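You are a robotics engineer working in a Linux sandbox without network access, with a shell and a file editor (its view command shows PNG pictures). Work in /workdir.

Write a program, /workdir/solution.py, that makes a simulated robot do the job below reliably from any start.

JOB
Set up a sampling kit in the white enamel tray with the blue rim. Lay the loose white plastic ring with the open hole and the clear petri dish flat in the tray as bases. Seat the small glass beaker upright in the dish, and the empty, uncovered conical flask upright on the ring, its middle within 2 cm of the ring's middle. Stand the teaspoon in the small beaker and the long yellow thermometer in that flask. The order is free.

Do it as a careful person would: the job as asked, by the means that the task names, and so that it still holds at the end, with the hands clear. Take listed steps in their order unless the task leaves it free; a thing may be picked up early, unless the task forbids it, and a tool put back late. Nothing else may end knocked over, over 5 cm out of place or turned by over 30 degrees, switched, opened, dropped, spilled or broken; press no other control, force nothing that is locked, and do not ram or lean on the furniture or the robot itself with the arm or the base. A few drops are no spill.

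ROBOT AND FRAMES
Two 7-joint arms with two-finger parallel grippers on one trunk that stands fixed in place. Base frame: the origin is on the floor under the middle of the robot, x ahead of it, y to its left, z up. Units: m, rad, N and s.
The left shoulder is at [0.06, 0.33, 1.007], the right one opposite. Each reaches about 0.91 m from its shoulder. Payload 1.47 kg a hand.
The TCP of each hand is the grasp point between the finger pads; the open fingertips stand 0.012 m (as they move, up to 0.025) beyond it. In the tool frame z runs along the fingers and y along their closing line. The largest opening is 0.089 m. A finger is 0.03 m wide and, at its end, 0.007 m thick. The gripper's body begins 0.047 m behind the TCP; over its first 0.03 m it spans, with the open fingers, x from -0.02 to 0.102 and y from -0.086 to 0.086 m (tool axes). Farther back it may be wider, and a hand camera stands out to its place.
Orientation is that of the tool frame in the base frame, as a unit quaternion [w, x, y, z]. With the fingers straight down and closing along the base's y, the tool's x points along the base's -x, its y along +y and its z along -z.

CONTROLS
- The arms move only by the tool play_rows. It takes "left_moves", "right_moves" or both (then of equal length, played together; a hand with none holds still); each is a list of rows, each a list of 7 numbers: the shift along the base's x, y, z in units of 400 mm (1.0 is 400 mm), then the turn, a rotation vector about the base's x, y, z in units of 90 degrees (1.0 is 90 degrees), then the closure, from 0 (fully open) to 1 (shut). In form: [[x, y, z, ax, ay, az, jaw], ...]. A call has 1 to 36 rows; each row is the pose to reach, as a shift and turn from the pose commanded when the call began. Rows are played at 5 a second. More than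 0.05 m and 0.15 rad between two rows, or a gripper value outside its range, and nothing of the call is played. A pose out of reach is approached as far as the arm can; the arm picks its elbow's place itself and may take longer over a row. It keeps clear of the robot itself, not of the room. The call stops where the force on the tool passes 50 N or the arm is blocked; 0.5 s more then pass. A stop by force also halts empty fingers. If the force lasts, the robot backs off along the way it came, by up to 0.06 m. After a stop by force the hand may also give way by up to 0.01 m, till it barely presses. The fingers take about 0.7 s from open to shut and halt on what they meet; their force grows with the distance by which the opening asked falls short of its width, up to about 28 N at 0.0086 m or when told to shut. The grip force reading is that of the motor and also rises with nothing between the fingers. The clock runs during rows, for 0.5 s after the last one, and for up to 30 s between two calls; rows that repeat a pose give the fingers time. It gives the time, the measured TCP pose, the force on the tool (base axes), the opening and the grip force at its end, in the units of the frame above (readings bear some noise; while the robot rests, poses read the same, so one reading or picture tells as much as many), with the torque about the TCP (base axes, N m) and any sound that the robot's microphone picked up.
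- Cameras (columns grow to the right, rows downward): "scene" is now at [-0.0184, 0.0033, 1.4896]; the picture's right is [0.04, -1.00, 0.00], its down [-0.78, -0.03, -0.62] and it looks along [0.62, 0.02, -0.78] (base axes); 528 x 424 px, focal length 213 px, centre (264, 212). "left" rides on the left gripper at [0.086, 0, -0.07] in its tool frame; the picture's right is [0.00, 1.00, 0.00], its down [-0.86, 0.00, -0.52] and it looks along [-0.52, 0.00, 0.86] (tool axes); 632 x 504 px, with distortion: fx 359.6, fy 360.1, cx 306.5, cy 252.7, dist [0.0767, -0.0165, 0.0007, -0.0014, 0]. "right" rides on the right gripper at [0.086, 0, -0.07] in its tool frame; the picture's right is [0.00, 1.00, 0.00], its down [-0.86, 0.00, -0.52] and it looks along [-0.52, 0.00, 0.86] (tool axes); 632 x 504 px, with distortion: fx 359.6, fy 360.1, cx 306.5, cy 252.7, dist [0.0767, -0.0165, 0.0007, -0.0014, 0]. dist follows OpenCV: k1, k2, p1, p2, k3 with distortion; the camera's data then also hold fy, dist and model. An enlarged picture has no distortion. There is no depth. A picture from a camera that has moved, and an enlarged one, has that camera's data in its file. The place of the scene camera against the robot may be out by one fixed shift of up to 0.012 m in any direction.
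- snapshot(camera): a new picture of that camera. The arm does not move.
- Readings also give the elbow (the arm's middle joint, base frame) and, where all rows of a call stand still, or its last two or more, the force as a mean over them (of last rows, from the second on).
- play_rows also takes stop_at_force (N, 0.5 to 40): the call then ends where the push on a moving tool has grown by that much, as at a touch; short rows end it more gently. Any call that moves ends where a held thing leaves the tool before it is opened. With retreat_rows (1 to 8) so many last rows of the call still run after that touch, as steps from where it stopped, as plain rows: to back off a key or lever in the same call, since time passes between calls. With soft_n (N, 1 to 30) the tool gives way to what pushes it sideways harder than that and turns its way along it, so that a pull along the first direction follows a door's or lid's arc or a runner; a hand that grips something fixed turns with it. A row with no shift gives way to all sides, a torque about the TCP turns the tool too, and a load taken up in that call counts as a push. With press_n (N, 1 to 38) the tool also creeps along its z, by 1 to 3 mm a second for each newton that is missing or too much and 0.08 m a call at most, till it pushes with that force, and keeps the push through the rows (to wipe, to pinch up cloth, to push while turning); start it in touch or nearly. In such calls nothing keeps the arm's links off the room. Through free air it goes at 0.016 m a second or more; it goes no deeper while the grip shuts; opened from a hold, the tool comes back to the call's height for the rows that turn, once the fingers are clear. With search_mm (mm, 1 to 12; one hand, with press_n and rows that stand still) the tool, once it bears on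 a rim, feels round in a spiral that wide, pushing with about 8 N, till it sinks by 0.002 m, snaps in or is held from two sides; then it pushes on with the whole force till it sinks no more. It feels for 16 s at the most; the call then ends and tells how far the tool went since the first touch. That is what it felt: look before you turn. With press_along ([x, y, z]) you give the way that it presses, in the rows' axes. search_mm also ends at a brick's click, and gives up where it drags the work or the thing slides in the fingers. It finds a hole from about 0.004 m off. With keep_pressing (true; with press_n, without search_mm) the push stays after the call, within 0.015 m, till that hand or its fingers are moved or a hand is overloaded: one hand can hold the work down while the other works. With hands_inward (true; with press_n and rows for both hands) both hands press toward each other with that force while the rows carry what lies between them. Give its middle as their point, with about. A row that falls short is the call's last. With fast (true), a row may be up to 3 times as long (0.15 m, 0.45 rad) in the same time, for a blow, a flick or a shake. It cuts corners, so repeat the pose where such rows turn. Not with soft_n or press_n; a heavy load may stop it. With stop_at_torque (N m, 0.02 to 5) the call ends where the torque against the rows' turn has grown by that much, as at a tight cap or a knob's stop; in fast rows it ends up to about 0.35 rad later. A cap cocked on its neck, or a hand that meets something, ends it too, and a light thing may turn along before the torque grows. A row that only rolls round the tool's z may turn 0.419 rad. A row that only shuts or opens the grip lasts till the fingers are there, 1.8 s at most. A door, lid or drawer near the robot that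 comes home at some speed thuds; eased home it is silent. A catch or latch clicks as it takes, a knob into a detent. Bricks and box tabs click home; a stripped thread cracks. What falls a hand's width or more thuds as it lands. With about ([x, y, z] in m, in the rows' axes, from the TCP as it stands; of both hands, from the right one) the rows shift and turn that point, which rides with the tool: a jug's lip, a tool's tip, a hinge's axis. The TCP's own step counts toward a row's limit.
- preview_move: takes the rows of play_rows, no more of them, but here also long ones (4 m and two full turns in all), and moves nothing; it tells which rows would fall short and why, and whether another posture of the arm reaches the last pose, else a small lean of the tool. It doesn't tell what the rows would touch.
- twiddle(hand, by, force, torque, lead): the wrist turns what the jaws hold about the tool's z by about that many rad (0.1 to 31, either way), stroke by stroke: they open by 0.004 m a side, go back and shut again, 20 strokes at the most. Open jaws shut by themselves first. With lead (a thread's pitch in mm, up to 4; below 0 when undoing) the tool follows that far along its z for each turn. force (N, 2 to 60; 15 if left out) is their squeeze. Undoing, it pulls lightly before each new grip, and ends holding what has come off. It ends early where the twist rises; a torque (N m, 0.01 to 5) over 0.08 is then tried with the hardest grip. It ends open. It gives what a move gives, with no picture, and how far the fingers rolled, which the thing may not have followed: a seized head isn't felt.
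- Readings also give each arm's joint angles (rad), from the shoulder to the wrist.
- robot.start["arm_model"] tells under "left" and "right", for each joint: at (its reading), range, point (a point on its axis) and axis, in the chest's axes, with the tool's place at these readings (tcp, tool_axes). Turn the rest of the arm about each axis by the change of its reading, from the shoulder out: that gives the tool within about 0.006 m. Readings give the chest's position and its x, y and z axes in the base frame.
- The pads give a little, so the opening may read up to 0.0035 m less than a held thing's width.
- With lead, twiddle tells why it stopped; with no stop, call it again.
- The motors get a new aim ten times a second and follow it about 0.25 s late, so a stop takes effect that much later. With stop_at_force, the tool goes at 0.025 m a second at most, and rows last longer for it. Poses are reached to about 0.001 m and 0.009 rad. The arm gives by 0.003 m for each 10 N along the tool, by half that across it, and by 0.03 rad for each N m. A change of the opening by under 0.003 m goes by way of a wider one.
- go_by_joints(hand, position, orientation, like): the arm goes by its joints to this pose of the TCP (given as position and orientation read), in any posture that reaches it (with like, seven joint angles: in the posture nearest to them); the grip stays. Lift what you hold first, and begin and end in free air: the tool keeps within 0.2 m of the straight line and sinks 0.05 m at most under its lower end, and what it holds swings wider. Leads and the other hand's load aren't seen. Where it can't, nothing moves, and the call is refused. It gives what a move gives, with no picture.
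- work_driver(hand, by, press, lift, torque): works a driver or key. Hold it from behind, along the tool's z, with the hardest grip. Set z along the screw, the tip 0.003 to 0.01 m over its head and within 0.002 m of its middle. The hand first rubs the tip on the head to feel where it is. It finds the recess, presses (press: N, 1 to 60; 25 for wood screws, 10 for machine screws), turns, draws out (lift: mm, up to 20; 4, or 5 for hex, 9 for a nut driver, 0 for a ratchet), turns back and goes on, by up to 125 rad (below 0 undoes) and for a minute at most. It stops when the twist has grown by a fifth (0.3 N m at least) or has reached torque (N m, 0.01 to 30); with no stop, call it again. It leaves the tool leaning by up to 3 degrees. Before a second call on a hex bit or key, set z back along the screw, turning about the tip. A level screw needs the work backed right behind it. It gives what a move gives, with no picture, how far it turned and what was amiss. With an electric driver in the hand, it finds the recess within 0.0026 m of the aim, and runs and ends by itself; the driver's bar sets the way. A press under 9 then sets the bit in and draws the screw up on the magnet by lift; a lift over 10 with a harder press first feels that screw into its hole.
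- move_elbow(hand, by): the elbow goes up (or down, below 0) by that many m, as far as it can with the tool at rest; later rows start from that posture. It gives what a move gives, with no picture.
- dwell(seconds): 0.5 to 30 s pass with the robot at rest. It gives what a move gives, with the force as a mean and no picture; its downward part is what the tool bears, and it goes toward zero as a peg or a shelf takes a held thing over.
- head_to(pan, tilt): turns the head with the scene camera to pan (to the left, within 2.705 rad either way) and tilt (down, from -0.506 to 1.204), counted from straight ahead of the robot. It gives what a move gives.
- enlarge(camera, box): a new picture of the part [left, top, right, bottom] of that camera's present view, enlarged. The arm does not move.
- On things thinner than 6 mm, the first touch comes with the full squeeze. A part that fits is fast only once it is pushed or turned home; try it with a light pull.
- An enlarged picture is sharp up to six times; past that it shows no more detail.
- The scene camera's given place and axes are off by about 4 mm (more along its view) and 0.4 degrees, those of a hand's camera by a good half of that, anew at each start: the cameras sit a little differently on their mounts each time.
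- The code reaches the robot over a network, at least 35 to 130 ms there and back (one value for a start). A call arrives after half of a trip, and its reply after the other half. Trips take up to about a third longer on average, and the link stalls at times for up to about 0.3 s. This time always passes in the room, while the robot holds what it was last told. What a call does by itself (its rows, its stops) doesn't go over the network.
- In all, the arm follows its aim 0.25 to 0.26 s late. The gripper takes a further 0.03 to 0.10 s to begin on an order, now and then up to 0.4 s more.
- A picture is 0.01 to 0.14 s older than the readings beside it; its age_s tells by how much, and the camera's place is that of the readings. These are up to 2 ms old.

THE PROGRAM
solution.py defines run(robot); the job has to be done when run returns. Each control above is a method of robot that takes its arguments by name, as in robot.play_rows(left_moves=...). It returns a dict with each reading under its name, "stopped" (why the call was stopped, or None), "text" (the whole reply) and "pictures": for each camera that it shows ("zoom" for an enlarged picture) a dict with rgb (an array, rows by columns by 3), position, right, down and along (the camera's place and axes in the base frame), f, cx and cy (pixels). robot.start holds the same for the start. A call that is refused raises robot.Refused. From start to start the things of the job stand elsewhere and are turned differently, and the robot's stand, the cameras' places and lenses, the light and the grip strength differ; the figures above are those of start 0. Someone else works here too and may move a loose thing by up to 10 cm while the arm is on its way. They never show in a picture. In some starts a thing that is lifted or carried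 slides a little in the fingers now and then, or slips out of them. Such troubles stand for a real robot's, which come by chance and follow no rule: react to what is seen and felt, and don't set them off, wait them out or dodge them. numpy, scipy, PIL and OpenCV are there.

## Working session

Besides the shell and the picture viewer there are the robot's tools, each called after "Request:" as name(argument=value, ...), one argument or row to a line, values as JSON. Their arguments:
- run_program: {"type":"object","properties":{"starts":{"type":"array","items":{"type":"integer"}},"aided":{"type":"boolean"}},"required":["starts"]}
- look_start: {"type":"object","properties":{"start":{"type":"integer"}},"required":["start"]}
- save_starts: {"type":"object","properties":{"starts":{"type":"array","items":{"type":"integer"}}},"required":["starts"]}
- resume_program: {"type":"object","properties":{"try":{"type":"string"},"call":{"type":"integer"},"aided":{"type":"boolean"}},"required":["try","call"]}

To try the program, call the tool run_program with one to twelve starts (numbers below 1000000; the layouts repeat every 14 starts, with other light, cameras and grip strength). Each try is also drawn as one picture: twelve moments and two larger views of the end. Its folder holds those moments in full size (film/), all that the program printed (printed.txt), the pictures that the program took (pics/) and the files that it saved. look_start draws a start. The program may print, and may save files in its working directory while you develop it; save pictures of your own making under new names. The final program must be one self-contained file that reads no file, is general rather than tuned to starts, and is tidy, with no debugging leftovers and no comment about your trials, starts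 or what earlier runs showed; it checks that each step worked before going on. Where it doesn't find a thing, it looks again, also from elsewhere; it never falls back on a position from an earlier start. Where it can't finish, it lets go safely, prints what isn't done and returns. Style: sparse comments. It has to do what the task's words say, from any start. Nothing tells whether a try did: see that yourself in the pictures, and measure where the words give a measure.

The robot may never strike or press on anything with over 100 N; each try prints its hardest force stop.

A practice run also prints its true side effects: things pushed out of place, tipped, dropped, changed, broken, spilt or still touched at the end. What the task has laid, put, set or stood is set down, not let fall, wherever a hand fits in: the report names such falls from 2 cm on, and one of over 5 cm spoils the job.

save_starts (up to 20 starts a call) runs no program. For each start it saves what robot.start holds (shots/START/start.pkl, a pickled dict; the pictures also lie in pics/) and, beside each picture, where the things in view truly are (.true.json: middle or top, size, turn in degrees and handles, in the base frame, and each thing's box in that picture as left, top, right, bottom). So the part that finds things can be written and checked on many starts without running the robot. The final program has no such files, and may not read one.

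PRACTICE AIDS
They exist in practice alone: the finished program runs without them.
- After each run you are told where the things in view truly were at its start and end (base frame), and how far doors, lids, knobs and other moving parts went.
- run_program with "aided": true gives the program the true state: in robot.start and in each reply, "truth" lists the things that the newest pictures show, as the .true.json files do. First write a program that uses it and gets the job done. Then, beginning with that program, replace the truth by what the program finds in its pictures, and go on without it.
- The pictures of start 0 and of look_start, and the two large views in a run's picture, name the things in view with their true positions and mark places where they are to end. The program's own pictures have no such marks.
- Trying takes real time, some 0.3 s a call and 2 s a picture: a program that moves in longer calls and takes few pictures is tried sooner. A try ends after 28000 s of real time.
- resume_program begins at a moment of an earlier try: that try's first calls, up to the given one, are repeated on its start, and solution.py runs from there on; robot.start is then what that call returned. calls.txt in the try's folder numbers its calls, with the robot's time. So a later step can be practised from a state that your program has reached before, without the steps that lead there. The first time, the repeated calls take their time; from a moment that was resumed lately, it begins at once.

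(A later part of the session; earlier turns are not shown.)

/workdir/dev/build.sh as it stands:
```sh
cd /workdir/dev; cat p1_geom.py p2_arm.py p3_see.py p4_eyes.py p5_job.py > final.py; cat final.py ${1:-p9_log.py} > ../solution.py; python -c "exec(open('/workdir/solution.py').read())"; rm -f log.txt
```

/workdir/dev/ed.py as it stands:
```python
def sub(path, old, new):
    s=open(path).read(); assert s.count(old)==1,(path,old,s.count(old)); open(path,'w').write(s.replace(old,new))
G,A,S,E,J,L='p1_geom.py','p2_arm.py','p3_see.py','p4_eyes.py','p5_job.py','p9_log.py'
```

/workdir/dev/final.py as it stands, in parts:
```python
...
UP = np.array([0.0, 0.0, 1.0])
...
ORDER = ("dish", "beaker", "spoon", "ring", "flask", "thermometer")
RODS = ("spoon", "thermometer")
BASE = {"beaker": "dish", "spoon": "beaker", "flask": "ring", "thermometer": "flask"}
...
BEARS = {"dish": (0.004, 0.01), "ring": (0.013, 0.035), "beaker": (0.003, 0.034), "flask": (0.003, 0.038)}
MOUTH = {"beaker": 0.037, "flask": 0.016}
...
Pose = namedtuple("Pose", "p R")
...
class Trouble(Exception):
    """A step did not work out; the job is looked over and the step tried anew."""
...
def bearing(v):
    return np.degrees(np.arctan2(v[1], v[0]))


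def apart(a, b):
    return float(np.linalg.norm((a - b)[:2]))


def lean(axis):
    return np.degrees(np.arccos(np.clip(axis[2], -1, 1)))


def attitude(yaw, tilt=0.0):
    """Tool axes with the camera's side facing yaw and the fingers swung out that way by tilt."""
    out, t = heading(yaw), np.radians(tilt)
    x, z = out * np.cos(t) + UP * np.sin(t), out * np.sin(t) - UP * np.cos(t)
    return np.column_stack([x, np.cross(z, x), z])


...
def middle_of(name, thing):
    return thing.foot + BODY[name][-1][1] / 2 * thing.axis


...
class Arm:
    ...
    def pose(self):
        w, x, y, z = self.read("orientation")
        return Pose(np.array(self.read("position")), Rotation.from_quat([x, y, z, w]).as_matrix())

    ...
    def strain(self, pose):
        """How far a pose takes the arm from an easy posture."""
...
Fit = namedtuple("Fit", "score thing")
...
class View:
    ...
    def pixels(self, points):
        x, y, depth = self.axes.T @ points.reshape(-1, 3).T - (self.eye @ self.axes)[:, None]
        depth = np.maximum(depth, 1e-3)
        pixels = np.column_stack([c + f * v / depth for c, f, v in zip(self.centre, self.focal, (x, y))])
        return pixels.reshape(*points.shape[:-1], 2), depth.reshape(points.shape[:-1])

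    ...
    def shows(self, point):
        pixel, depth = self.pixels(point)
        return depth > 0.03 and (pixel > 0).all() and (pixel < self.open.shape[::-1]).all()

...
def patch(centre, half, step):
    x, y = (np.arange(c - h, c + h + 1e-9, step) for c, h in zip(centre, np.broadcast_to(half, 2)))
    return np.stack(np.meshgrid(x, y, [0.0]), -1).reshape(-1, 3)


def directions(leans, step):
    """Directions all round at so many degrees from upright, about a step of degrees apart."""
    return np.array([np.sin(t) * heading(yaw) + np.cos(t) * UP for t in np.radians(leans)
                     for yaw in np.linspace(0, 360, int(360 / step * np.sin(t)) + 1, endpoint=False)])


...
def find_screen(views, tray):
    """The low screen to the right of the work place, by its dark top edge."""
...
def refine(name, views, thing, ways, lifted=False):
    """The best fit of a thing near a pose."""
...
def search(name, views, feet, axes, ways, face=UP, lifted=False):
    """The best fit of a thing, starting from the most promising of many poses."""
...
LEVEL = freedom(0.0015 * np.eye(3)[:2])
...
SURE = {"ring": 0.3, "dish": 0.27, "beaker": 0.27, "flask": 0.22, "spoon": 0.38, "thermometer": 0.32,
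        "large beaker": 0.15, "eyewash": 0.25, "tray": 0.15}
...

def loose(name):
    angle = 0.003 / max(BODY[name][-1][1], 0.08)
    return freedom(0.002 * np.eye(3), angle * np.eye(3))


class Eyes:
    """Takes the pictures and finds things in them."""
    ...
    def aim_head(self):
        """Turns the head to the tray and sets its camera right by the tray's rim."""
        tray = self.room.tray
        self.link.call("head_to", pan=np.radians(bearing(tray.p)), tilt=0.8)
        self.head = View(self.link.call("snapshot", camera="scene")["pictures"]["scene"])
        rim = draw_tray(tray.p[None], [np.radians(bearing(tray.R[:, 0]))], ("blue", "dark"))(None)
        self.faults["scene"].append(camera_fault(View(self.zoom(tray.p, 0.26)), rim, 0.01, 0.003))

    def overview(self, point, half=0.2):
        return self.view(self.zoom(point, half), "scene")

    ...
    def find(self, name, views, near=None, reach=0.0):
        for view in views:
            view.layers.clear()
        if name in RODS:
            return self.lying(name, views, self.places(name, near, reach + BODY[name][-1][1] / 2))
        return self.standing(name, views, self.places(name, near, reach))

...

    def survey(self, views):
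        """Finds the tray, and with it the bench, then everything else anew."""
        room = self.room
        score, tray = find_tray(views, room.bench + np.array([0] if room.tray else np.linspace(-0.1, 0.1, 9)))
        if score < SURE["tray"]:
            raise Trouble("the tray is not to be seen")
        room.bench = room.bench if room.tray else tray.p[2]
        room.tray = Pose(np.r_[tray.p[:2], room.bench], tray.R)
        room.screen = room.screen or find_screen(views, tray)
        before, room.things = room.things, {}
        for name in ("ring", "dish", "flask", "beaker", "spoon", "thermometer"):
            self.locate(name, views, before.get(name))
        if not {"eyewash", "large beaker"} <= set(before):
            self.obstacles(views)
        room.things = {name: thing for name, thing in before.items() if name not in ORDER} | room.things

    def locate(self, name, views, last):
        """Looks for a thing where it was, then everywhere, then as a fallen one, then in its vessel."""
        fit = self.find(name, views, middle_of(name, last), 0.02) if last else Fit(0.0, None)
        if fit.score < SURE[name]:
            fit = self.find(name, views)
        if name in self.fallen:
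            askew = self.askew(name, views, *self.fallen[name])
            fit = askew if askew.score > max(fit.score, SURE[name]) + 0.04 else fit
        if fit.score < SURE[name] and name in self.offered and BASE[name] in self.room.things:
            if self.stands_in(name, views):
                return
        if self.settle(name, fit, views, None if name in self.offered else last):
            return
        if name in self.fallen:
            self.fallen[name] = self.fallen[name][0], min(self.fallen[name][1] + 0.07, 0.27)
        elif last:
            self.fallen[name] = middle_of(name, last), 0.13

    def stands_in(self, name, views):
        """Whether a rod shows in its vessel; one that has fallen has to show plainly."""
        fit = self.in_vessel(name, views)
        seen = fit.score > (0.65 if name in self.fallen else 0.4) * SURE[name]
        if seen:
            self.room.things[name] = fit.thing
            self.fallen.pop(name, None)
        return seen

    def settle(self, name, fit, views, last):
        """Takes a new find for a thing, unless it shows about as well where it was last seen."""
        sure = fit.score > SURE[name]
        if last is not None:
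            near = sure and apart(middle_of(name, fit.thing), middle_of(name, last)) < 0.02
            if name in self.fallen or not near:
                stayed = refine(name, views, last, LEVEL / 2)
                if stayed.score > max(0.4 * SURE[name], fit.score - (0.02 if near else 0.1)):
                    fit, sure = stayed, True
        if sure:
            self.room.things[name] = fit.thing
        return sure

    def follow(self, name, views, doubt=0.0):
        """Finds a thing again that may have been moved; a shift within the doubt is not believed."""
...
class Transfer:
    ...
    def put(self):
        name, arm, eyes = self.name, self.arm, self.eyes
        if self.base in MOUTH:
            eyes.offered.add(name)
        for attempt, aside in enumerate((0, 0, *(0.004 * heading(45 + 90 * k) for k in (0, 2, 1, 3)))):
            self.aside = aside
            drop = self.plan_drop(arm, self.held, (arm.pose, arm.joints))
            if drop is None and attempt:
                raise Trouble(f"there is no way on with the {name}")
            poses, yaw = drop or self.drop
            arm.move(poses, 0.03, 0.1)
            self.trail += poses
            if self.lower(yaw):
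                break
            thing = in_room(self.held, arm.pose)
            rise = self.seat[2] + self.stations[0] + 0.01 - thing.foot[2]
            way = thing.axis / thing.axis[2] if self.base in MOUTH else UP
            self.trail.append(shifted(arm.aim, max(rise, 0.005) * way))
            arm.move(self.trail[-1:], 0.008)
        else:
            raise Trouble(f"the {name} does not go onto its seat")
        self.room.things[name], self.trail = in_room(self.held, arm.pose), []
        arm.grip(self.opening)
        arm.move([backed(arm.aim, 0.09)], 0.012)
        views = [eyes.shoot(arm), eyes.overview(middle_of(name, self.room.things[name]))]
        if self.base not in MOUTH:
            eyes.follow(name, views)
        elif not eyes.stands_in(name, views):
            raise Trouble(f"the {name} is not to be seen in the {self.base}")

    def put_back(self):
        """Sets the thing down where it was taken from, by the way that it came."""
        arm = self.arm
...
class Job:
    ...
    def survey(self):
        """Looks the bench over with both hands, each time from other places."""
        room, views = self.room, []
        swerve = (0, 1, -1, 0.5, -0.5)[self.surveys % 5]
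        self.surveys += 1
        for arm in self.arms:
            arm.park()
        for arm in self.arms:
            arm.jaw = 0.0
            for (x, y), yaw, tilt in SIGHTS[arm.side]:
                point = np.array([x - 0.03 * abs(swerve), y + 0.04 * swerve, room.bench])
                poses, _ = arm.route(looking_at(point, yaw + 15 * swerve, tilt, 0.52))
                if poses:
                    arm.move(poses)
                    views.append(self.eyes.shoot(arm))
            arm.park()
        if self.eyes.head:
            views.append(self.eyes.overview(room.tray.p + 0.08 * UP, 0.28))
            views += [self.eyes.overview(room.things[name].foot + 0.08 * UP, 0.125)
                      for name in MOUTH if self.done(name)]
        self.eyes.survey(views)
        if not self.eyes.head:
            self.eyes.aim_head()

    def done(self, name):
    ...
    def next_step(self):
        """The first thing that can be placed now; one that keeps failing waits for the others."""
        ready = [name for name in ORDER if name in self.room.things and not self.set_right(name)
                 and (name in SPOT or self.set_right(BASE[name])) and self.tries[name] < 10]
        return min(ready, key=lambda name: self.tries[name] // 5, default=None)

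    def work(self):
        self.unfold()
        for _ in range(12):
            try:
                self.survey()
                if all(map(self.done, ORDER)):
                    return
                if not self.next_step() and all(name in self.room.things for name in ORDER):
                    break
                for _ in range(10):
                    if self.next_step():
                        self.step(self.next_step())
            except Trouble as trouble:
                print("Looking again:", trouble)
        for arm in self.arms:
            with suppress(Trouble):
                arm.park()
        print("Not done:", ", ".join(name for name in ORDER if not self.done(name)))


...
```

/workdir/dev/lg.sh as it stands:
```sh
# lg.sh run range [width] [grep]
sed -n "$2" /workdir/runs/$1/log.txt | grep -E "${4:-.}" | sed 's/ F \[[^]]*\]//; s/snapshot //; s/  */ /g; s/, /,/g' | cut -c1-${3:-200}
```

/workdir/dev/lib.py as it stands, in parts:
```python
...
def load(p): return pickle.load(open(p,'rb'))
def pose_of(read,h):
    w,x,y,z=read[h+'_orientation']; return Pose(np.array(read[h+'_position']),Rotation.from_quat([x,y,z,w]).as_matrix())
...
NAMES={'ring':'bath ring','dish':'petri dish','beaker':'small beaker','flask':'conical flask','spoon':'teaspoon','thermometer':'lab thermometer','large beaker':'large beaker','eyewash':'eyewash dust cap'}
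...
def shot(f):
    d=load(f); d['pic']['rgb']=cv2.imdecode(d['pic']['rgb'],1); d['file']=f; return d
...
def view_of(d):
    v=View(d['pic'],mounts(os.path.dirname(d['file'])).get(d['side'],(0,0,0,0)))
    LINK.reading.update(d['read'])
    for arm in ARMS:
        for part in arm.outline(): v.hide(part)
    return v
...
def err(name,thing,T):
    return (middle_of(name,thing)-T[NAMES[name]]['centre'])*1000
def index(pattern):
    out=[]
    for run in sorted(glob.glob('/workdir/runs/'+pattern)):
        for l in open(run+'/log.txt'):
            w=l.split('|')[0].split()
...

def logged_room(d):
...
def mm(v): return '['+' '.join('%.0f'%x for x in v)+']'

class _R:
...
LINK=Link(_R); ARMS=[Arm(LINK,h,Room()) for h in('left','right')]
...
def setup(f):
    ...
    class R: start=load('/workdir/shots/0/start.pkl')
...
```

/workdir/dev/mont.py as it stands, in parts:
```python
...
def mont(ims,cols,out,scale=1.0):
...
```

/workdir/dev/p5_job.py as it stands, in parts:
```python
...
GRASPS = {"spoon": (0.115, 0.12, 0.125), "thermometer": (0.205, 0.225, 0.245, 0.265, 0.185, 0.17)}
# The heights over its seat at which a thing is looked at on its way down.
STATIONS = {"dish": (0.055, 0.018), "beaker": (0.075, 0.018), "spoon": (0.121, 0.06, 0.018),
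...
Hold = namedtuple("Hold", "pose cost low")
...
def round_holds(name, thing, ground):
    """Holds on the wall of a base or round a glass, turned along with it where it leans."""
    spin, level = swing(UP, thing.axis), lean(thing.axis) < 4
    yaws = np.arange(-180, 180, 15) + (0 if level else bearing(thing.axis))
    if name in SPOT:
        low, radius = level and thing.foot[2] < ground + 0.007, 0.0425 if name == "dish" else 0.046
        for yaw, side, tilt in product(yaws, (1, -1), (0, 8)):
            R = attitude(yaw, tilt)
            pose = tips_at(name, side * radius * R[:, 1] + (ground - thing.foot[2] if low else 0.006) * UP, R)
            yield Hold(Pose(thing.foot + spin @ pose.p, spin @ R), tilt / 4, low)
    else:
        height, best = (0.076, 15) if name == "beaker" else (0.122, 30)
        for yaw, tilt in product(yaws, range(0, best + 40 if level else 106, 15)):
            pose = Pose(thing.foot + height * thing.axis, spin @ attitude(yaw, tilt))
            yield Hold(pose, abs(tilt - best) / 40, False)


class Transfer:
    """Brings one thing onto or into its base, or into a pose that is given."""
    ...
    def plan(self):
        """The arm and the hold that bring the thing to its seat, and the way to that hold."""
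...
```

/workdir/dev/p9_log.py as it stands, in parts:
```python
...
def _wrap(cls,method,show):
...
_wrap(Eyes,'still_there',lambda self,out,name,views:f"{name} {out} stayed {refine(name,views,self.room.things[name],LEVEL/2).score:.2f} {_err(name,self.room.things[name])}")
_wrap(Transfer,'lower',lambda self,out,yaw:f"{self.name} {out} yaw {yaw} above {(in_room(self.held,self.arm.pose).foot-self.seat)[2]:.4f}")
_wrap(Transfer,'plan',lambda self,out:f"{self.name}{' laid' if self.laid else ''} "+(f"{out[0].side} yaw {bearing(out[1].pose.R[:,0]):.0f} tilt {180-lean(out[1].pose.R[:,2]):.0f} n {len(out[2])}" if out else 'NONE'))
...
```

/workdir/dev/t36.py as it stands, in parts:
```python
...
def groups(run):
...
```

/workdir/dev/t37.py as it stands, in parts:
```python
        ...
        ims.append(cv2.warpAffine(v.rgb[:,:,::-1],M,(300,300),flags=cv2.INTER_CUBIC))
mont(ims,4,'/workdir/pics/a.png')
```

```bash
cd /workdir/dev; export OMP_NUM_THREADS=1; cat > t41.py <<'EOF'
from lib import *
last=None
for f,t in index('01[1-9]*'):
    w=t.split()
    if not w or w[0] not in('at','align'): continue
    d=load(f); name=w[1]; h=d['arm']; pose=pose_of(d['read'],h); T=d['truth'].get(NAMES[name])
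    if not T or 'centre' not in T or NAMES[name] not in d['fresh']: continue
    c=pose.R.T@(np.array(T['centre'])-pose.p)
    if w[0]=='align' and last and last[0]==name and last[2]==f[:-8]:
        dc=c-last[1]
        if np.linalg.norm(dc)>(0.006 if last[3]=='align' else 0.012) and np.linalg.norm(c)<0.3: print(f[14:-4],t,'from',last[3],mm(last[1]*1000),mm(dc*1000),'down',mm(pose.R.T@-UP*10),'t',T['tilt'],'open',d['read'][h+'_opening'])
    last=(name,c,f[:-8],w[0])
EOF
python t41.py; grep -h -B3 'TROUBLE.*slip' ../runs/01[1-9]*/log.txt | grep STOP | sed 's/ F \[[^]]*\]//; s/, /,/g' | cut -c1-250
```

```text
011_start3/153 align beaker 0.055 from at [-6 3 26] [21 4 20] down [-3 0 10] t 33 open 0.0742
012_start3/377 align thermometer 0.170 from at [-56 0 23] [2 -0 13] down [-10 0 1] t 100 open 0.0107
014_start10/154 align flask 0.075 from at [-25 1 45] [-26 -3 36] down [-5 0 9] t 1 open 0.0364
014_start30/063 align beaker 0.075 from at [-13 -0 21] [-15 0 24] down [-5 -0 9] t 0 open 0.075
015_start41/054 align beaker 0.075 from at [-9 -1 24] [-8 -6 26] down [-3 0 10] t 9 open 0.0758
015_start41/138 align beaker 0.075 from at [-7 -1 25] [-5 6 18] down [-3 0 10] t 6 open 0.0742
45 120.3  l 5  [0.4185,-0.256,0.9793] open 0.0 STOP row 5 (left hand): the held thing left the tool  ['beaker [0.415,-0.259,0.898] y-101 t0 z0.85']
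22 58.5  l 19  [0.6213,-0.0135,0.9356] open 0.0001 STOP row 1 (left hand): the held thing left the tool  
95 292.5  l 25  [0.4901,0.3166,1.0352] open 0.0 STOP row 10 (left hand): the held thing left the tool  ['teaspoon [0.512,0.239,0.861] y167 t13 z0.851']
126 400.9  l 27  [0.5238,0.2462,0.9832] open 0.0 STOP row 7 (left hand): the held thing left the tool  ['teaspoon [0.53,0.301,0.859] y177 t156 z0.84']
306 973.5  l 16  [0.5733,-0.0171,0.9325] open 0.0003 STOP row 7 (left hand): the held thing left the tool  ['ring [0.566,-0.042,0.856] y74 t0 z0.85']
76 191.0  l 28  [0.486,0.2165,1.0327] open 0.0001 STOP row 15 (left hand): the held thing left the tool  ['teaspoon [0.509,0.152,0.861] y162 t5 z0.853']
125 298.1  l 23  [0.526,0.1962,0.9836] open 0.0002 STOP row 6 (left hand): the held thing left the tool  ['teaspoon [0.513,0.198,0.861] y160 t18 z0.85']
70 179.3  l 27  [0.3907,0.2104,1.0593] open 0.0002 STOP row 14 (left hand): the held thing left the tool  ['teaspoon [0.411,0.154,0.861] y157 t13 z0.851']
71 174.0  l 27  [0.5048,0.0958,0.9345] open 0.0 STOP row 1 (left hand): the held thing left the tool  ['teaspoon [0.473,0.092,0.861] y-179 t13 z0.851']
106 261.0  l 5  [0.3944,-0.0423,0.9311] open 0.0 STOP row 5 (left hand): the held thing left the tool  ['ring [0.423,-0.014,0.856] y-180 t0 z0.85']
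72 183.6  l 25  [0.4278,0.2961,1.0512] open 0.0 STOP row 12 (left hand): the held thing left the tool  ['teaspoon [0.457,0.216,0.861] y162 t0 z0.854']
93 241.6  l 15 sf [0.5013,0.2002,0.8787] open 0.0305 STOP row 5 (left hand): touch  
95 244.6  l 5  [0.5014,0.1997,0.9125] open 0.0 STOP row 5 (left hand): the held thing left the tool  ['teaspoon [0.46,0.229,0.859] y151 t150 z0.838']
```

```bash
cd /workdir/dev; export OMP_NUM_THREADS=1; cp p5_job.py p5_v15.py; cp p4_eyes.py p4_v15.py; cat > e5.py <<'EOF'
from ed import *
sub(J,'''    else:
        height, best = (0.076, 15) if name == "beaker" else (0.122, 30)
        for yaw, tilt in product(yaws, range(0, best + 40 if level else 106, 15)):
            pose = Pose(thing.foot + height * thing.axis, spin @ attitude(yaw, tilt))
            yield Hold(pose, abs(tilt - best) / 40, False)
''','''    else:
        for yaw, (tilt, height, cost) in product(yaws, GLASS_HOLDS[name]):
            if tilt < 80 or not level:
                yield Hold(Pose(thing.foot + height * thing.axis, spin @ attitude(yaw, tilt)), cost, False)
''')
sub(J,'''# The heights over its seat at which''','''# The hand's tilt, the height of the hold and its cost. From the side, the pads get under the beaker's lip.
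GLASS_HOLDS = {
    "beaker": [(60, 0.064, 0), (75, 0.064, 0.4), (90, 0.064, 0.8), (15, 0.07, 2), (30, 0.072, 2), (0, 0.068, 2.4)],
    "flask": [(tilt, 0.122, abs(tilt - 30) / 40) for tilt in (0, 15, 30, 45, 60, 90, 105)],
}
# The heights over its seat at which''')
EOF
python e5.py; cat > t42.py <<'EOF'
from lib import *
def homed(job):
    for a in job.arms:
        a.link.reading[a.side+'_joint angles']=a.posture; a.link.reading[a.side+'_position']=a.home.p
        x,y,z,w=Rotation.from_matrix(a.home.R).as_quat(); a.link.reading[a.side+'_orientation']=[w,x,y,z]; a.aim=a.pose
if __name__=='__main__':
  name=sys.argv[1]
  for run in sys.argv[2:]:
    f=[f for f,t in index(run) if t=='ready '+name][0]
    job,d=setup(f[len('/workdir/runs/'):-4]); homed(job); t0=time.time()
    tr=Transfer(job.eyes,name); p=tr.plan()
    print(run,mm(job.room.things[name].foot*1000),mm(tr.seat*1000),p and f"{p[0].side} yaw {bearing(p[1].pose.R[:,0]):.0f} tilt {180-lean(p[1].pose.R[:,2]):.0f} n {len(p[2])} drop yaw {tr.drop[1]} n {len(tr.drop[0])} strain {p[0].strain(p[1].pose):.1f} {p[0].strain(tr.drop[0][-1]):.1f}",'%.1fs'%(time.time()-t0),flush=True)
EOF
python t42.py beaker 015_start28 015_start3{8,9} 015_start4{0,1,2,3,4,5,6,7,8} 014_start3{5,6,7}
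```

```text
015_start28 [445 -207 848] [468 371 856] left yaw -90 tilt 60 n 1 drop yaw -75 n 1 strain 0.4 0.7 2.9s
015_start38 [456 -163 850] [453 375 858] left yaw -90 tilt 60 n 1 drop yaw -75 n 1 strain 0.4 0.7 1.9s
015_start39 [459 -207 851] [431 326 859] left yaw -90 tilt 60 n 1 drop yaw -90 n 1 strain 0.4 0.8 2.2s
015_start40 [526 -248 849] [466 374 857] left yaw -90 tilt 60 n 1 drop yaw -75 n 1 strain 0.3 0.7 1.7s
015_start41 [417 -220 848] [514 348 856] left yaw -90 tilt 60 n 1 drop yaw -75 n 1 strain 0.4 0.6 1.9s
015_start42 [444 -205 849] [467 367 857] left yaw -90 tilt 60 n 1 drop yaw -75 n 1 strain 0.4 0.7 3.0s
015_start43 [417 -232 852] [515 424 860] left yaw -90 tilt 60 n 1 drop yaw -60 n 1 strain 0.4 0.5 2.3s
015_start44 [534 -245 848] [466 314 856] left yaw -75 tilt 60 n 1 drop yaw -75 n 1 strain 0.7 0.6 1.7s
015_start45 [419 -257 850] [516 410 858] left yaw -90 tilt 60 n 1 drop yaw -60 n 1 strain 0.4 0.5 1.8s
015_start46 [386 -256 848] [435 277 856] left yaw -90 tilt 60 n 1 drop yaw -90 n 1 strain 0.5 0.7 2.3s
015_start47 [512 -218 848] [479 327 856] left yaw -90 tilt 60 n 1 drop yaw -75 n 1 strain 0.4 0.6 1.5s
015_start48 [444 -165 848] [465 430 856] left yaw -90 tilt 60 n 1 drop yaw -60 n 1 strain 0.4 0.6 1.8s
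014_start35 [525 -214 850] [467 324 858] left yaw -90 tilt 60 n 1 drop yaw -75 n 1 strain 0.4 0.6 2.6s
014_start36 [541 -161 849] [439 376 857] left yaw -90 tilt 60 n 1 drop yaw -75 n 1 strain 0.4 0.7 1.6s
014_start37 [446 -218 850] [517 401 858] left yaw -90 tilt 60 n 1 drop yaw -60 n 1 strain 0.4 0.5 1.4s
```

```bash
cd /workdir/dev; export OMP_NUM_THREADS=1; cat > t43.py <<'EOF'
from t36 import *
name=sys.argv[1]; base=BASE[name]
for run in sys.argv[2:]:
    for tag,fs in groups(run):
        if not(tag.startswith('survey') or tag=='put '+name): continue
        d=shot(fs[-1]); T=d['truth']; room=logged_room(d)
        if name not in room.things or base not in room.things or apart(room.things[base].foot,room.things[name].foot)>0.02: continue
        views=[view_of(shot(f)) for f in fs]; eyes=Eyes(LINK,room,ARMS); t0=time.time()
        fit=eyes.find(name,views,room.things[base].foot,0.02)
        axes=directions([9],3); places=room.things[base].foot+patch((0,0),0.02,0.003)+(BEARS[base][0]+0.005)*UP
        feet=np.repeat(places,len(axes),0); ax=np.tile(axes,(len(places),1))
        f2=search(name,views,feet,ax,loose(name)[:5])
        print(fs[0][-19:-4],tag,'t',T[NAMES[name]]['tilt'],'up %.2f'%fit.score,mm(err(name,fit.thing,T)),'free %.2f lean %.1f'%(f2.score,lean(f2.thing.axis)),mm(err(name,f2.thing,T)),'off %.1f'%(1000*apart(f2.thing.foot,room.things[base].foot)),'%.1fs'%(time.time()-t0),flush=True)
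EOF
(python t43.py beaker 015_start41 015_start28 015_start3{8,9} 015_start40 > o1.txt &) ; python t43.py beaker 015_start4{2,3,4,5,6,7,8} > o2.txt; sleep 3; cat o1.txt o2.txt
```

```text
015_start41/171 put beaker t 10 up 0.52 [7 4 -7] free 0.69 lean 6.3 [2 1 3] off 8.9 2.1s
015_start41/289 survey 3 t 10 up 0.35 [8 4 -7] free 0.54 lean 9.3 [1 0 -1] off 11.3 5.0s
015_start28/060 put beaker t 0 up 0.66 [1 1 -2] free 0.74 lean 1.2 [-1 -1 1] off 2.1 1.9s
015_start28/077 survey 2 t 0 up 0.57 [2 1 -2] free 0.59 lean 1.1 [0 0 1] off 1.6 4.6s
015_start28/100 survey 3 t 0 up 0.55 [2 1 -2] free 0.57 lean 0.8 [3 1 -2] off 2.7 4.6s
015_start28/222 survey 4 t 0 up 0.52 [2 0 -2] free 0.55 lean 0.8 [-1 -1 2] off 2.5 5.1s
015_start38/064 put beaker t 0 up 0.68 [0 0 0] free 0.68 lean 1.6 [1 -0 2] off 1.3 2.0s
015_start38/171 survey 2 t 0 up 0.52 [1 -0 0] free 0.53 lean 1.3 [1 0 0] off 1.6 5.2s
015_start39/060 put beaker t 0 up 0.70 [1 -1 1] free 0.70 lean 1.6 [1 -1 3] off 2.7 2.2s
015_start39/138 survey 2 t 0 up 0.56 [0 -1 1] free 0.56 lean 1.8 [2 -1 1] off 3.2 5.0s
015_start39/251 survey 3 t 0 up 0.55 [1 -1 1] free 0.55 lean 0.1 [0 -2 2] off 1.6 5.5s
015_start40/063 put beaker t 0 up 0.69 [1 -1 -1] free 0.74 lean 0.4 [-0 -1 2] off 0.6 1.9s
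015_start40/174 survey 2 t 0 up 0.55 [1 -1 -1] free 0.58 lean 0.7 [0 -1 2] off 1.3 6.6s
015_start42/066 put beaker t 0 up 0.66 [2 1 -1] free 0.70 lean 1.7 [1 -0 2] off 2.0 2.0s
015_start42/170 survey 2 t 0 up 0.54 [2 -0 -1] free 0.56 lean 1.7 [1 -1 1] off 1.4 5.2s
015_start43/070 put beaker t 0 up 0.68 [-0 -1 2] free 0.71 lean 2.9 [1 0 2] off 4.4 2.1s
015_start43/182 survey 2 t 0 up 0.50 [-0 -1 2] free 0.51 lean 0.9 [-2 -2 3] off 3.0 5.2s
015_start44/063 put beaker t 0 up 0.56 [1 1 -2] free 0.68 lean 2.1 [0 1 2] off 3.2 1.9s
015_start44/176 survey 2 t 0 up 0.56 [2 0 -2] free 0.57 lean 1.3 [1 0 0] off 2.9 5.7s
015_start45/067 put beaker t 0 up 0.68 [1 0 0] free 0.71 lean 2.3 [2 1 2] off 4.3 1.8s
015_start45/175 survey 2 t 0 up 0.50 [2 0 0] free 0.51 lean 0.5 [-0 -1 2] off 1.2 5.1s
015_start46/060 put beaker t 0 up 0.65 [2 1 -2] free 0.72 lean 1.8 [2 1 1] off 2.2 2.1s
015_start46/168 survey 2 t 0 up 0.58 [2 1 -2] free 0.61 lean 1.6 [2 1 1] off 2.3 5.9s
015_start47/065 put beaker t 0 up 0.67 [1 2 -2] free 0.71 lean 0.8 [-1 0 2] off 1.4 1.9s
015_start47/171 survey 2 t 0 up 0.52 [1 1 -2] free 0.53 lean 0.4 [1 0 -1] off 1.8 5.5s
015_start48/060 put beaker t 0 up 0.64 [2 1 -2] free 0.67 lean 0.2 [1 -0 1] off 0.3 2.0s
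015_start48/166 survey 2 t 0 up 0.48 [2 1 -2] free 0.50 lean 1.2 [-1 -1 1] off 2.3 5.6s
```

```bash
cd /workdir/dev; export OMP_NUM_THREADS=1; cat > e6.py <<'EOF'
from ed import *
sub(E,'''def loose(name):''','''def least_score(name, views):
    """Chance likenesses of a rod fade where several views are taken together."""
    return SURE[name] * (0.85 if name in RODS and len(views) > 2 else 1)


def loose(name):''')
sub(E,'''    def survey(self, views):
        """Finds the tray, and with it the bench, then everything else anew."""
        room = self.room
''','''    def take_bearings(self, views):
        """Finds the tray, and with it the bench."""
        room = self.room
''')
sub(E,'''        room.screen = room.screen or find_screen(views, tray)
        before, room.things = room.things, {}
        for name in ("ring", "dish", "flask", "beaker", "spoon", "thermometer"):
            self.locate(name, views, before.get(name))
''','''        room.screen = room.screen or find_screen(views, tray)
        if not self.head:
            self.aim_head()

    def survey(self, views):
        """Finds all loose things anew."""
        room = self.room
        before, room.things = room.things, {}
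        for name in ("ring", "dish", "flask", "beaker", "spoon", "thermometer"):
            self.locate(name, views, before.get(name))
            if name == "beaker":
                self.check_beaker(views)
''')
sub(E,'''        fit = self.find(name, views, middle_of(name, last), 0.02) if last else Fit(0.0, None)
        if fit.score < SURE[name]:
            fit = self.find(name, views)
        if name in self.fallen:
            askew = self.askew(name, views, *self.fallen[name])
            fit = askew if askew.score > max(fit.score, SURE[name]) + 0.04 else fit
        if fit.score < SURE[name] and name in self.offered and BASE[name] in self.room.things:
''','''        least = least_score(name, views)
        fit = self.find(name, views, middle_of(name, last), 0.02) if last else Fit(0.0, None)
        if fit.score < SURE[name]:
            fit = self.find(name, views)
        if name in self.fallen:
            askew = self.askew(name, views, *self.fallen[name])
            fit = askew if askew.score > max(fit.score, least) + 0.04 else fit
        if fit.score < least and name in self.offered and BASE[name] in self.room.things:
''')
sub(E,'''    def stands_in(self, name, views):''','''    def check_beaker(self, views):
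        """Notes it where the beaker has come to rest with one side on the dish's rim."""
        dish, beaker = map(self.room.things.get, ("dish", "beaker"))
        if dish is None or beaker is None or apart(dish.foot, beaker.foot) > 0.03:
            return
        feet, axes = dish.foot + patch((0, 0), 0.021, 0.003) + 0.009 * UP, directions([9], 3)
        fit = search("beaker", views, np.repeat(feet, len(axes), axis=0), np.tile(axes, (len(feet), 1)),
                     loose("beaker")[:5])
        if lean(fit.thing.axis) > 4.5 and fit.score > refine("beaker", views, beaker, LEVEL).score + 0.06:
            self.room.things["beaker"], self.fallen["beaker"] = fit.thing, (dish.foot, 0.03)

    def stands_in(self, name, views):''')
sub(E,'''        sure = fit.score > SURE[name]
''','''        sure = fit.score > least_score(name, views)
''')
sub(J,'''        if self.base not in MOUTH:
            eyes.follow(name, views)
        elif not eyes.stands_in(name, views):
            raise Trouble(f"the {name} is not to be seen in the {self.base}")
''','''        if self.base not in MOUTH:
            eyes.follow(name, views)
        elif not eyes.stands_in(name, views):
            raise Trouble(f"the {name} is not to be seen in the {self.base}")
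        if name == "beaker":
            eyes.check_beaker(views)
''')
sub(J,'''        if self.eyes.head:
            views.append(self.eyes.overview(room.tray.p + 0.08 * UP, 0.28))
            views += [self.eyes.overview(room.things[name].foot + 0.08 * UP, 0.125)
                      for name in MOUTH if self.done(name)]
        self.eyes.survey(views)
        if not self.eyes.head:
            self.eyes.aim_head()
''','''        self.eyes.take_bearings(views)
        views.append(self.eyes.overview(room.tray.p + 0.08 * UP, 0.28))
        views += [self.eyes.overview(room.things[name].foot + 0.08 * UP, 0.125) for name in MOUTH if self.done(name)]
        self.eyes.survey(views)
''')
sub(J,'''                self.survey()
                if all(map(self.done, ORDER)):
                    return
                if not self.next_step() and all(name in self.room.things for name in ORDER):
                    break
''','''                for _ in range(4):
                    self.survey()
                    if all(name in self.room.things for name in ORDER):
                        break
                if all(map(self.done, ORDER)):
                    return
                if not self.next_step():
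                    break
''')
sub(L,'''_wrap(Transfer,'lower',''','''_wrap(Eyes,'check_beaker',lambda self,out,views:"lean %.1f"%lean(self.room.things['beaker'].axis) if 'beaker' in self.room.things else '')
_wrap(Transfer,'lower',''')
EOF
python e6.py; sh build.sh; sed -n '/^def mounts/,/return load/p' lib.py
```

```text
def mounts(run):
    c=run+'/fault.cache'
    if not os.path.exists(c):
        ds=[shot(f) for f in sorted(glob.glob(run+'/[0-9]*.pkl'))[:9]]; out={}
        for h in('left','right'):
            out[h]=np.mean([camera_fault(View(d['pic']),finger_strokes(pose_of(d['read'],h),d['read'][h+'_opening']),0.003) for d in ds if d['side']==h and d['read'][h+'_opening']>0.085][:3],0)
        z=[shot(f'{run}/{int(l.split()[0]):03d}.pkl') for l in open(run+'/log.txt') if ' enlarge ' in l and 'survey' in l]; z=sorted(z[::-1],key=lambda d:round(d['pic']['f'],-2))[:1]
        if z:
            t=z[0]['truth']['enamel tray']
            out['scene']=camera_fault(View(z[0]['pic']),draw_tray(np.r_[(t.get('centre') or t['top'])[:2],0.85][None],[0],('blue','dark'))(None),0.01,0.003)
        pickle.dump(out,open(c,'wb'))
    return load(c)
```

Request:
run_program(
  starts=[41,30],
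  aided=true,
)

```text
start 41: the program ran to its end; ended at 516 s after 220 calls; force stops 0; side effects: none; picture: runs/016_start41/film.png
truly, at the start (base frame, m): bath ring middle [0.49, -0.035, 0.856], turned 180.0 degrees; enamel tray top [0.551, 0.24, 0.853], turned 180.0 degrees; petri dish middle [0.537, -0.187, 0.857], turned 78.0 degrees; small beaker middle [0.419, -0.217, 0.898], turned -51.0 degrees; conical flask middle [0.723, -0.173, 0.922], turned -166.0 degrees; teaspoon middle [0.498, 0.12, 0.861], turned 180.0 degrees; lab thermometer middle [0.64, 0.245, 0.859], turned -90.0 degrees
truly, at the end (base frame, m): bath ring middle [0.516, 0.161, 0.86], turned -149.0 degrees; enamel tray top [0.551, 0.24, 0.853], turned 180.0 degrees; petri dish middle [0.516, 0.35, 0.861], turned 33.0 degrees; small beaker middle [0.517, 0.35, 0.906], turned -36.0 degrees; conical flask middle [0.524, 0.16, 0.939], turned -50.0 degrees; lab thermometer middle [0.525, 0.149, 1.02], turned -92.0 degrees; paper cover middle [0.454, -0.554, 1.013], turned -177.0 degrees; paper cover middle [0.574, -0.475, 1.009], turned -157.0 degrees; paper cover middle [0.571, -0.605, 1.009], turned -156.0 degrees; large wort flask middle [0.454, -0.554, 0.938], turned -177.0 degrees; paper cover middle [0.572, -0.72, 1.01], turned -177.0 degrees; large water flask middle [0.574, -0.475, 0.938], turned -157.0 degrees; large water flask middle [0.571, -0.605, 0.938], turned -156.0 degrees; paper cover middle [0.677, -0.475, 0.98], turned -177.0 degrees; large wort flask middle [0.572, -0.72, 0.938], turned -177.0 degrees; small water flask middle [0.677, -0.475, 0.921], turned -177.0 degrees
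truly, parts that move: eyewash dust cap turns from 0 (shut) to 110 (open) degrees: -0 at the start, -0 to -0 on the way, -0 at the end; eyewash lever turns from 0 (shut) to 16 (open) degrees: 0 at the start, 0 to 0 on the way, 0 at the end; first bench drawer slides from 0 (shut) to 360 (open) mm: 68 at the start, 68 to 68 on the way, 68 at the end; tools drawer slides from 0 (shut) to 360 (open) mm: 0 at the start, 0 to 0 on the way, 0 at the end; right tap knob turns from 0 (shut) to 120 (open) degrees: 0 at the start, 0 to 0 on the way, 0 at the end
Looking again: a thing slipped out of the left hand
calls 220 cpu 218

start 30: the program ran to its end; ended at 744 s after 288 calls; force stops 0; side effects: none; picture: runs/016_start30/film.png
truly, at the start (base frame, m): bath ring middle [0.44, -0.071, 0.856], turned 180.0 degrees; enamel tray top [0.501, 0.204, 0.853], turned 180.0 degrees; petri dish middle [0.583, -0.062, 0.857], turned -82.0 degrees; small beaker middle [0.535, -0.244, 0.898], turned 97.0 degrees; conical flask middle [0.653, -0.221, 0.922], turned 107.0 degrees; teaspoon middle [0.448, 0.084, 0.861], turned 180.0 degrees; lab thermometer middle [0.59, 0.209, 0.859], turned -90.0 degrees; enamel tray middle [0.501, 0.204, 0.868], turned 180.0 degrees; eyewash dust cap middle [0.757, -0.155, 1.102], turned to -0.0 degrees (shut 0.0, open 110.0); eyewash lever middle [0.738, -0.124, 1.002], turned to 0.0 degrees (shut 0.0, open 16.0); paper cover middle [0.524, -0.525, 1.009], turned -157.0 degrees
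truly, at the end (base frame, m): bath ring middle [0.467, 0.123, 0.86], turned -159.0 degrees; enamel tray top [0.501, 0.204, 0.853], turned 180.0 degrees; petri dish middle [0.469, 0.313, 0.861], turned -77.0 degrees; small beaker middle [0.469, 0.313, 0.906], turned 100.0 degrees; conical flask middle [0.468, 0.123, 0.939], turned -148.0 degrees; lab thermometer middle [0.468, 0.111, 1.02], turned -82.0 degrees; paper cover middle [0.404, -0.604, 1.013], turned -177.0 degrees; paper cover middle [0.524, -0.525, 1.009], turned -157.0 degrees; paper cover middle [0.521, -0.655, 1.009], turned -156.0 degrees; large wort flask middle [0.404, -0.604, 0.938], turned -177.0 degrees; large water flask middle [0.524, -0.525, 0.938], turned -157.0 degrees; paper cover middle [0.627, -0.525, 0.98], turned -177.0 degrees; paper cover middle [0.522, -0.77, 1.01], turned -177.0 degrees; large water flask middle [0.521, -0.655, 0.938], turned -156.0 degrees; small water flask middle [0.627, -0.525, 0.921], turned -177.0 degrees; large wort flask middle [0.522, -0.77, 0.938], turned -177.0 degrees
truly, parts that move: eyewash dust cap turns from 0 (shut) to 110 (open) degrees: -0 at the start, -0 to -0 on the way, -0 at the end; eyewash lever turns from 0 (shut) to 16 (open) degrees: 0 at the start, 0 to 0 on the way, 0 at the end; tools drawer slides from 0 (shut) to 360 (open) mm: 0 at the start, 0 to 0 on the way, 0 at the end; first bench drawer slides from 0 (shut) to 360 (open) mm: 68 at the start, 68 to 68 on the way, 68 at the end; right tap knob turns from 0 (shut) to 120 (open) degrees: 0 at the start, 0 to 0 on the way, 0 at the end
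Looking again: a thing slipped out of the left hand
Looking again: a thing slipped out of the left hand
calls 288 cpu 339
```

```bash
cd /workdir/dev; for r in 016_start41 016_start30; do echo == $r; sh lg.sh $r '1,600p' 210 'beaker|TROUBLE|askew|in_vessel' | grep -v -E 'settle|align spoon|large' | head -60; done
```

```text
== 016_start41
 find beaker 0.53 [ 0.417 -0.219 0.897] lean 0 err [-2,-2,-1] 5.7s
 check_beaker lean 0.0 0.0s
 plan beaker left yaw -90 tilt 60 n 1 1.4s
41 125.8 l 21 [0.4174,-0.1402,0.9574] open 0.0888 ['beaker [0.453,-0.183,0.898] y-51 t0 z0.85']
42 125.8 left ready beaker | 
 find beaker 0.59 [ 0.452 -0.184 0.897] lean 0 err [-1,-1,-1] 0.4s
 plan beaker left yaw -90 tilt 60 n 1 2.2s
44 129.6 left ready beaker | 
 find beaker 0.65 [ 0.453 -0.185 0.897] lean 0 err [-1,-2,-1] 0.4s
46 134.9 l 15 sf [0.4536,-0.183,0.9139] open 0.0888 STOP row 15 (left hand): touch ['beaker [0.454,-0.186,0.898] y-49 t0 z0.85']
48 137.6 left again beaker | 
 find beaker 0.60 [ 0.453 -0.187 0.897] lean 0 err [-1,-1,-1] 0.4s
 plan beaker left yaw -90 tilt 60 n 1 2.5s
50 141.5 left ready beaker | 
 find beaker 0.62 [ 0.454 -0.188 0.897] lean 0 err [0,-2,-1] 0.4s
52 146.7 l 15 sf [0.4547,-0.1861,0.9133] open 0.0888 STOP row 15 (left hand): touch ['beaker [0.455,-0.189,0.898] y-49 t0 z0.85']
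54 149.5 left again beaker | 
 find beaker 0.58 [ 0.454 -0.191 0.897] lean 0 err [-1,-2,-1] 0.4s
 plan beaker left yaw -90 tilt 60 n 1 2.3s
56 153.2 left ready beaker | 
 find beaker 0.65 [ 0.454 -0.19 0.897] lean 0 err [-1,-1,-1] 0.4s
58 158.6 l 15 sf [0.455,-0.1899,0.9143] open 0.0888 STOP row 15 (left hand): touch ['beaker [0.456,-0.191,0.898] y-50 t0 z0.85']
60 161.3 left again beaker | 
 find beaker 0.60 [ 0.455 -0.193 0.897] lean 0 err [-1,-2,-1] 0.4s
 plan beaker left yaw -90 tilt 60 n 1 2.2s
62 164.8 left ready beaker | 
 find beaker 0.66 [ 0.455 -0.193 0.897] lean 0 err [-1,-2,-1] 0.4s
64 169.8 l 15 sf [0.4559,-0.1919,0.9146] open 0.0888 ['beaker [0.456,-0.193,0.898] y-50 t0 z0.85']
65 169.8 left at beaker | 
 still_there beaker True stayed 0.49 err [-1,0,-1] 0.2s
67 173.8 l 8 [0.4558,-0.1922,0.9919] open 0.0699 ['beaker [0.456,-0.194,0.975] y-50 t0 z0.927']
68 179.7 l 25 [0.516,0.3499,0.9979] open 0.0699 ['beaker [0.517,0.348,0.981] y-36 t0 z0.933']
69 179.7 left align beaker 0.075 | 
 in_hand beaker 0.58 [0.517 0.346 0.981] lean 0 err [1,-3,0] 3.0s
71 184.7 l 1 [0.5158,0.3528,0.9962] open 0.0699 ['beaker [0.516,0.351,0.98] y-36 t0 z0.932']
72 184.7 left align beaker 0.075 | 
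 in_hand beaker 0.57 [0.517 0.349 0.98 ] lean 0 err [1,-2,0] 2.7s
75 193.1 l 15 sf [0.5162,0.353,0.9387] open 0.0699 ['beaker [0.517,0.351,0.922] y-35 t0 z0.874']
76 193.1 left align beaker 0.018 | 
 in_hand beaker 0.60 [0.517 0.349 0.923] lean 0 err [0,-2,1] 1.8s
79 200.8 l 36 sf [0.5163,0.3524,0.9226] open 0.0699 STOP row 19 (left hand): touch ['beaker [0.517,0.351,0.906] y-35 t0 z0.858']
80 204.6 l 16 [0.5156,0.3523,0.9242] open 0.0699 ['beaker [0.516,0.351,0.908] y-35 t0 z0.859']
81 206.2 l 16 sf [0.5164,0.3522,0.9227] open 0.0699 STOP row 5 (left hand): touch ['beaker [0.517,0.351,0.906] y-35 t0 z0.858']
 lower beaker True yaw -75 above 0.0019 10.8s
84 210.2 left put beaker | 
 find beaker 0.62 [0.517 0.349 0.905] lean 0 err [0,-2,-1] 0.9s
 check_beaker lean 0.0 1.3s
 find beaker 0.50 [0.518 0.35 0.905] lean 0 err [1,-1,-1] 0.7s
 find beaker 0.48 [0.517 0.349 0.905] lean 0 err [0,-2,-1] 0.8s
 find beaker 0.48 [0.518 0.349 0.905] lean 0 err [1,-2,-1] 0.8s
 find beaker 0.45 [0.518 0.35 0.905] lean 0 err [1,-1,-1] 0.7s
TROUBLE a thing slipped out of the left hand
 find beaker 0.52 [0.518 0.348 0.905] lean 0 err [1,-2,-1] 1.0s
 check_beaker lean 0.0 2.7s
 askew spoon 0.28 [0.681 0.379 0.854] lean 86 err [155,36,-69] 8.9s
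 in_vessel spoon 0.28 [0.523 0.343 0.919] lean 30 err [-3,0,-4] 8.9s
 in_vessel thermometer 0.54 [0.524 0.146 1.02 ] lean 7 err [-1,-3,0] 0.4s
 find beaker 0.52 [0.518 0.349 0.905] lean 0 err [1,-1,-1] 1.2s
 check_beaker lean 0.0 3.5s
 in_vessel spoon 0.32 [0.522 0.342 0.922] lean 32 err [-4,-1,-1] 8.0s
== 016_start30
 find beaker 0.44 [ 0.536 -0.246 0.894] lean 0 err [1,-2,-4] 5.4s
 check_beaker lean 0.0 0.0s
 plan beaker left yaw -75 tilt 60 n 1 1.5s
71 181.0 left ready beaker | 
 find beaker 0.55 [ 0.536 -0.244 0.894] lean 0 err [1,0,-4] 0.4s
73 186.5 l 15 sf [0.5364,-0.2432,0.912] open 0.0888 STOP row 15 (left hand): touch ['beaker [0.536,-0.247,0.898] y97 t0 z0.85']
75 190.0 left again beaker | 
 find beaker 0.52 [ 0.536 -0.248 0.894] lean 0 err [0,-1,-4] 0.5s
 plan beaker left yaw -75 tilt 60 n 1 1.3s
77 192.7 left ready beaker | 
 find beaker 0.56 [ 0.536 -0.247 0.894] lean 0 err [0,0,-4] 0.5s
79 198.2 l 15 sf [0.5359,-0.2472,0.9122] open 0.0888 STOP row 15 (left hand): touch ['beaker [0.536,-0.25,0.898] y97 t0 z0.85']
81 201.0 left again beaker | 
 find beaker 0.52 [ 0.537 -0.251 0.894] lean 0 err [1,-1,-4] 0.5s
 plan beaker left yaw -75 tilt 60 n 1 1.6s
83 205.0 left ready beaker | 
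 find beaker 0.54 [ 0.537 -0.251 0.894] lean 0 err [1,-1,-4] 0.5s
85 210.1 l 15 sf [0.5384,-0.2495,0.9129] open 0.0888 ['beaker [0.537,-0.253,0.898] y97 t0 z0.85']
86 210.1 left at beaker | 
 still_there beaker True stayed 0.38 err [0,2,-4] 0.1s
87 211.7 l 3 [0.5375,-0.2494,0.9123] open 0.0698 ['beaker [0.539,-0.253,0.898] y98 t0 z0.85']
88 213.9 l 8 [0.5374,-0.2508,0.9907] open 0.0698 ['beaker [0.538,-0.254,0.976] y98 t0 z0.928']
89 220.1 l 26 [0.4732,0.3149,0.9967] open 0.0698 ['beaker [0.474,0.312,0.982] y98 t0 z0.934']
90 220.1 left align beaker 0.075 | 
 in_hand beaker 0.58 [0.476 0.31 0.981] lean 1 err [2,-2,-2] 3.1s
92 225.6 l 2 [0.4682,0.3194,0.9946] open 0.0698 ['beaker [0.47,0.316,0.98] y98 t1 z0.931']
93 225.6 left align beaker 0.075 | 
 in_hand beaker 0.57 [0.47 0.314 0.979] lean 1 err [0,-2,-1] 2.9s
96 234.1 l 15 sf [0.4701,0.3196,0.936] open 0.0698 ['beaker [0.471,0.316,0.922] y98 t1 z0.873']
97 234.1 left align beaker 0.018 | 
 in_hand beaker 0.58 [0.472 0.315 0.921] lean 0 err [1,-1,-1] 2.6s
100 242.6 l 36 sf [0.4691,0.3189,0.921] open 0.069 STOP row 18 (left hand): touch ['beaker [0.47,0.315,0.907] y98 t1 z0.858']
101 246.4 l 16 [0.4699,0.3182,0.9231] open 0.069 ['dish [0.47,0.314,0.861] y-78 t0 z0.854','beaker [0.471,0.315,0.909] y98 t1 z0.86']
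102 248.0 l 16 sf [0.4686,0.3188,0.9207] open 0.069 STOP row 5 (left hand): touch ['beaker [0.47,0.315,0.906] y98 t1 z0.858']
 lower beaker True yaw -75 above 0.0033 11.8s
105 252.3 left put beaker | 
 find beaker 0.60 [0.472 0.315 0.902] lean 0 err [2,0,-4] 1.1s
 check_beaker lean 0.0 1.3s
TROUBLE a thing slipped out of the left hand
 find beaker 0.57 [0.473 0.315 0.902] lean 0 err [3,0,-4] 1.2s
 check_beaker lean 0.0 2.8s
 askew spoon 0.52 [0.455 0.167 0.856] lean 92 err [1,0,-5] 8.7s
 find beaker 0.59 [0.472 0.315 0.902] lean 0 err [2,0,-4] 0.7s
 find beaker 0.60 [0.474 0.315 0.902] lean 0 err [4,0,-4] 0.8s
147 361.4 l 16 sf [0.4756,0.3057,1.0638] open 0.0 STOP row 13 (left hand): the held thing left the tool ['dish [0.469,0.313,0.861] y-77 t0 z0.854','beaker [0.469,0.313,0.906] y100 t0 z0.858','teaspoon [0.46,0.3
TROUBLE a thing slipped out of the left hand
 find beaker 0.55 [0.472 0.312 0.902] lean 0 err [3,-1,-4] 1.1s
 check_beaker lean 0.0 2.3s
 askew spoon 0.27 [0.631 0.341 0.853] lean 87 err [171,28,-70] 8.2s
 in_vessel spoon 0.20 [0.465 0.314 0.915] lean 34 err [5,1,-8] 8.0s
 find beaker 0.53 [0.473 0.313 0.902] lean 0 err [4,0,-4] 1.2s
 check_beaker lean 0.0 3.4s
 askew spoon 0.21 [0.662 0.336 0.851] lean 87 err [202,23,-72] 8.2s
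 in_vessel spoon 0.23 [0.468 0.311 0.911] lean 32 err [8,-2,-12] 7.7s
 find beaker 0.57 [0.472 0.312 0.902] lean 0 err [3,-1,-4] 0.9s
 check_beaker lean 0.0 3.0s
 askew spoon 0.28 [ 0.454 -0.001 0.865] lean 83 err [-6,-314,-58] 7.2s
 in_vessel spoon 0.21 [0.466 0.312 0.914] lean 32 err [6,-1,-9] 8.4s
 find beaker 0.56 [0.472 0.313 0.902] lean 0 err [3,0,-4] 0.8s
 check_beaker lean 0.0 2.6s
```

```bash
cd /workdir/dev; export OMP_NUM_THREADS=1; sh lg.sh 016_start30 '200,600p' 150 'TROUBLE|in_vessel|enlarge.*survey|plan' ; cat > t44.py <<'EOF'
from t36 import *
ims=[]
for run,want in (('016_start30','survey 3'),('016_start41','survey 2'),('014_start28','survey 3'),('015_start39','survey 2')):
    for tag,fs in groups(run):
        if tag!=want: continue
        for f in fs:
            d=shot(f); v=view_of(d); c=np.array(d['truth']['small beaker']['centre'])+0.02*UP
            if not v.shows(c): continue
            px,dep=v.pixels(c); h=int(0.1*v.focal[0]/dep)
            im=cv2.getRectSubPix(v.rgb,(2*h,2*h),tuple(map(float,px))); im=cv2.resize(im,(300,300),interpolation=cv2.INTER_CUBIC)[:,:,::-1].copy()
            cv2.putText(im,f[18:-4]+d['side'][0],(3,14),0,0.5,(0,0,255),1); ims.append(im)
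mont(ims,4,'/workdir/pics/a.png',1)
EOF
python t44.py
```

```text
130 301.9 enlarge scene survey 2 | 
131 301.9 enlarge scene survey 2 | 
 plan spoon left yaw -86 tilt 0 n 1 1.4s
TROUBLE a thing slipped out of the left hand
163 389.0 enlarge scene survey 3 | 
164 389.0 enlarge scene survey 3 | 
 in_vessel spoon 0.20 [0.465 0.314 0.915] lean 34 err [5,1,-8] 8.0s
175 439.1 enlarge scene survey 4 | 
176 439.1 enlarge scene survey 4 | 
 in_vessel spoon 0.23 [0.468 0.311 0.911] lean 32 err [8,-2,-12] 7.7s
187 487.8 enlarge scene survey 5 | 
188 487.8 enlarge scene survey 5 | 
 in_vessel spoon 0.21 [0.466 0.312 0.914] lean 32 err [6,-1,-9] 8.4s
199 536.3 enlarge scene survey 6 | 
200 536.3 enlarge scene survey 6 | 
 in_vessel spoon 0.25 [0.468 0.314 0.912] lean 33 err [8,1,-11] 8.5s
 plan ring left yaw -60 tilt 0 n 1 3.3s
 plan flask right yaw -15 tilt 30 n 1 2.0s
 plan thermometer left yaw -91 tilt 0 n 1 2.7s
 in_vessel thermometer 0.58 [0.469 0.11 1.02 ] lean 8 err [1,-1,0] 0.7s
286 740.9 enlarge scene survey 7 | 
287 740.9 enlarge scene survey 7 | 
288 740.9 enlarge scene survey 7 | 
 in_vessel spoon 0.19 [0.462 0.312 0.918] lean 32 err [2,-1,-5] 9.3s
 in_vessel thermometer 0.48 [0.47 0.111 1.018] lean 7 err [2,0,-2] 1.1s
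```

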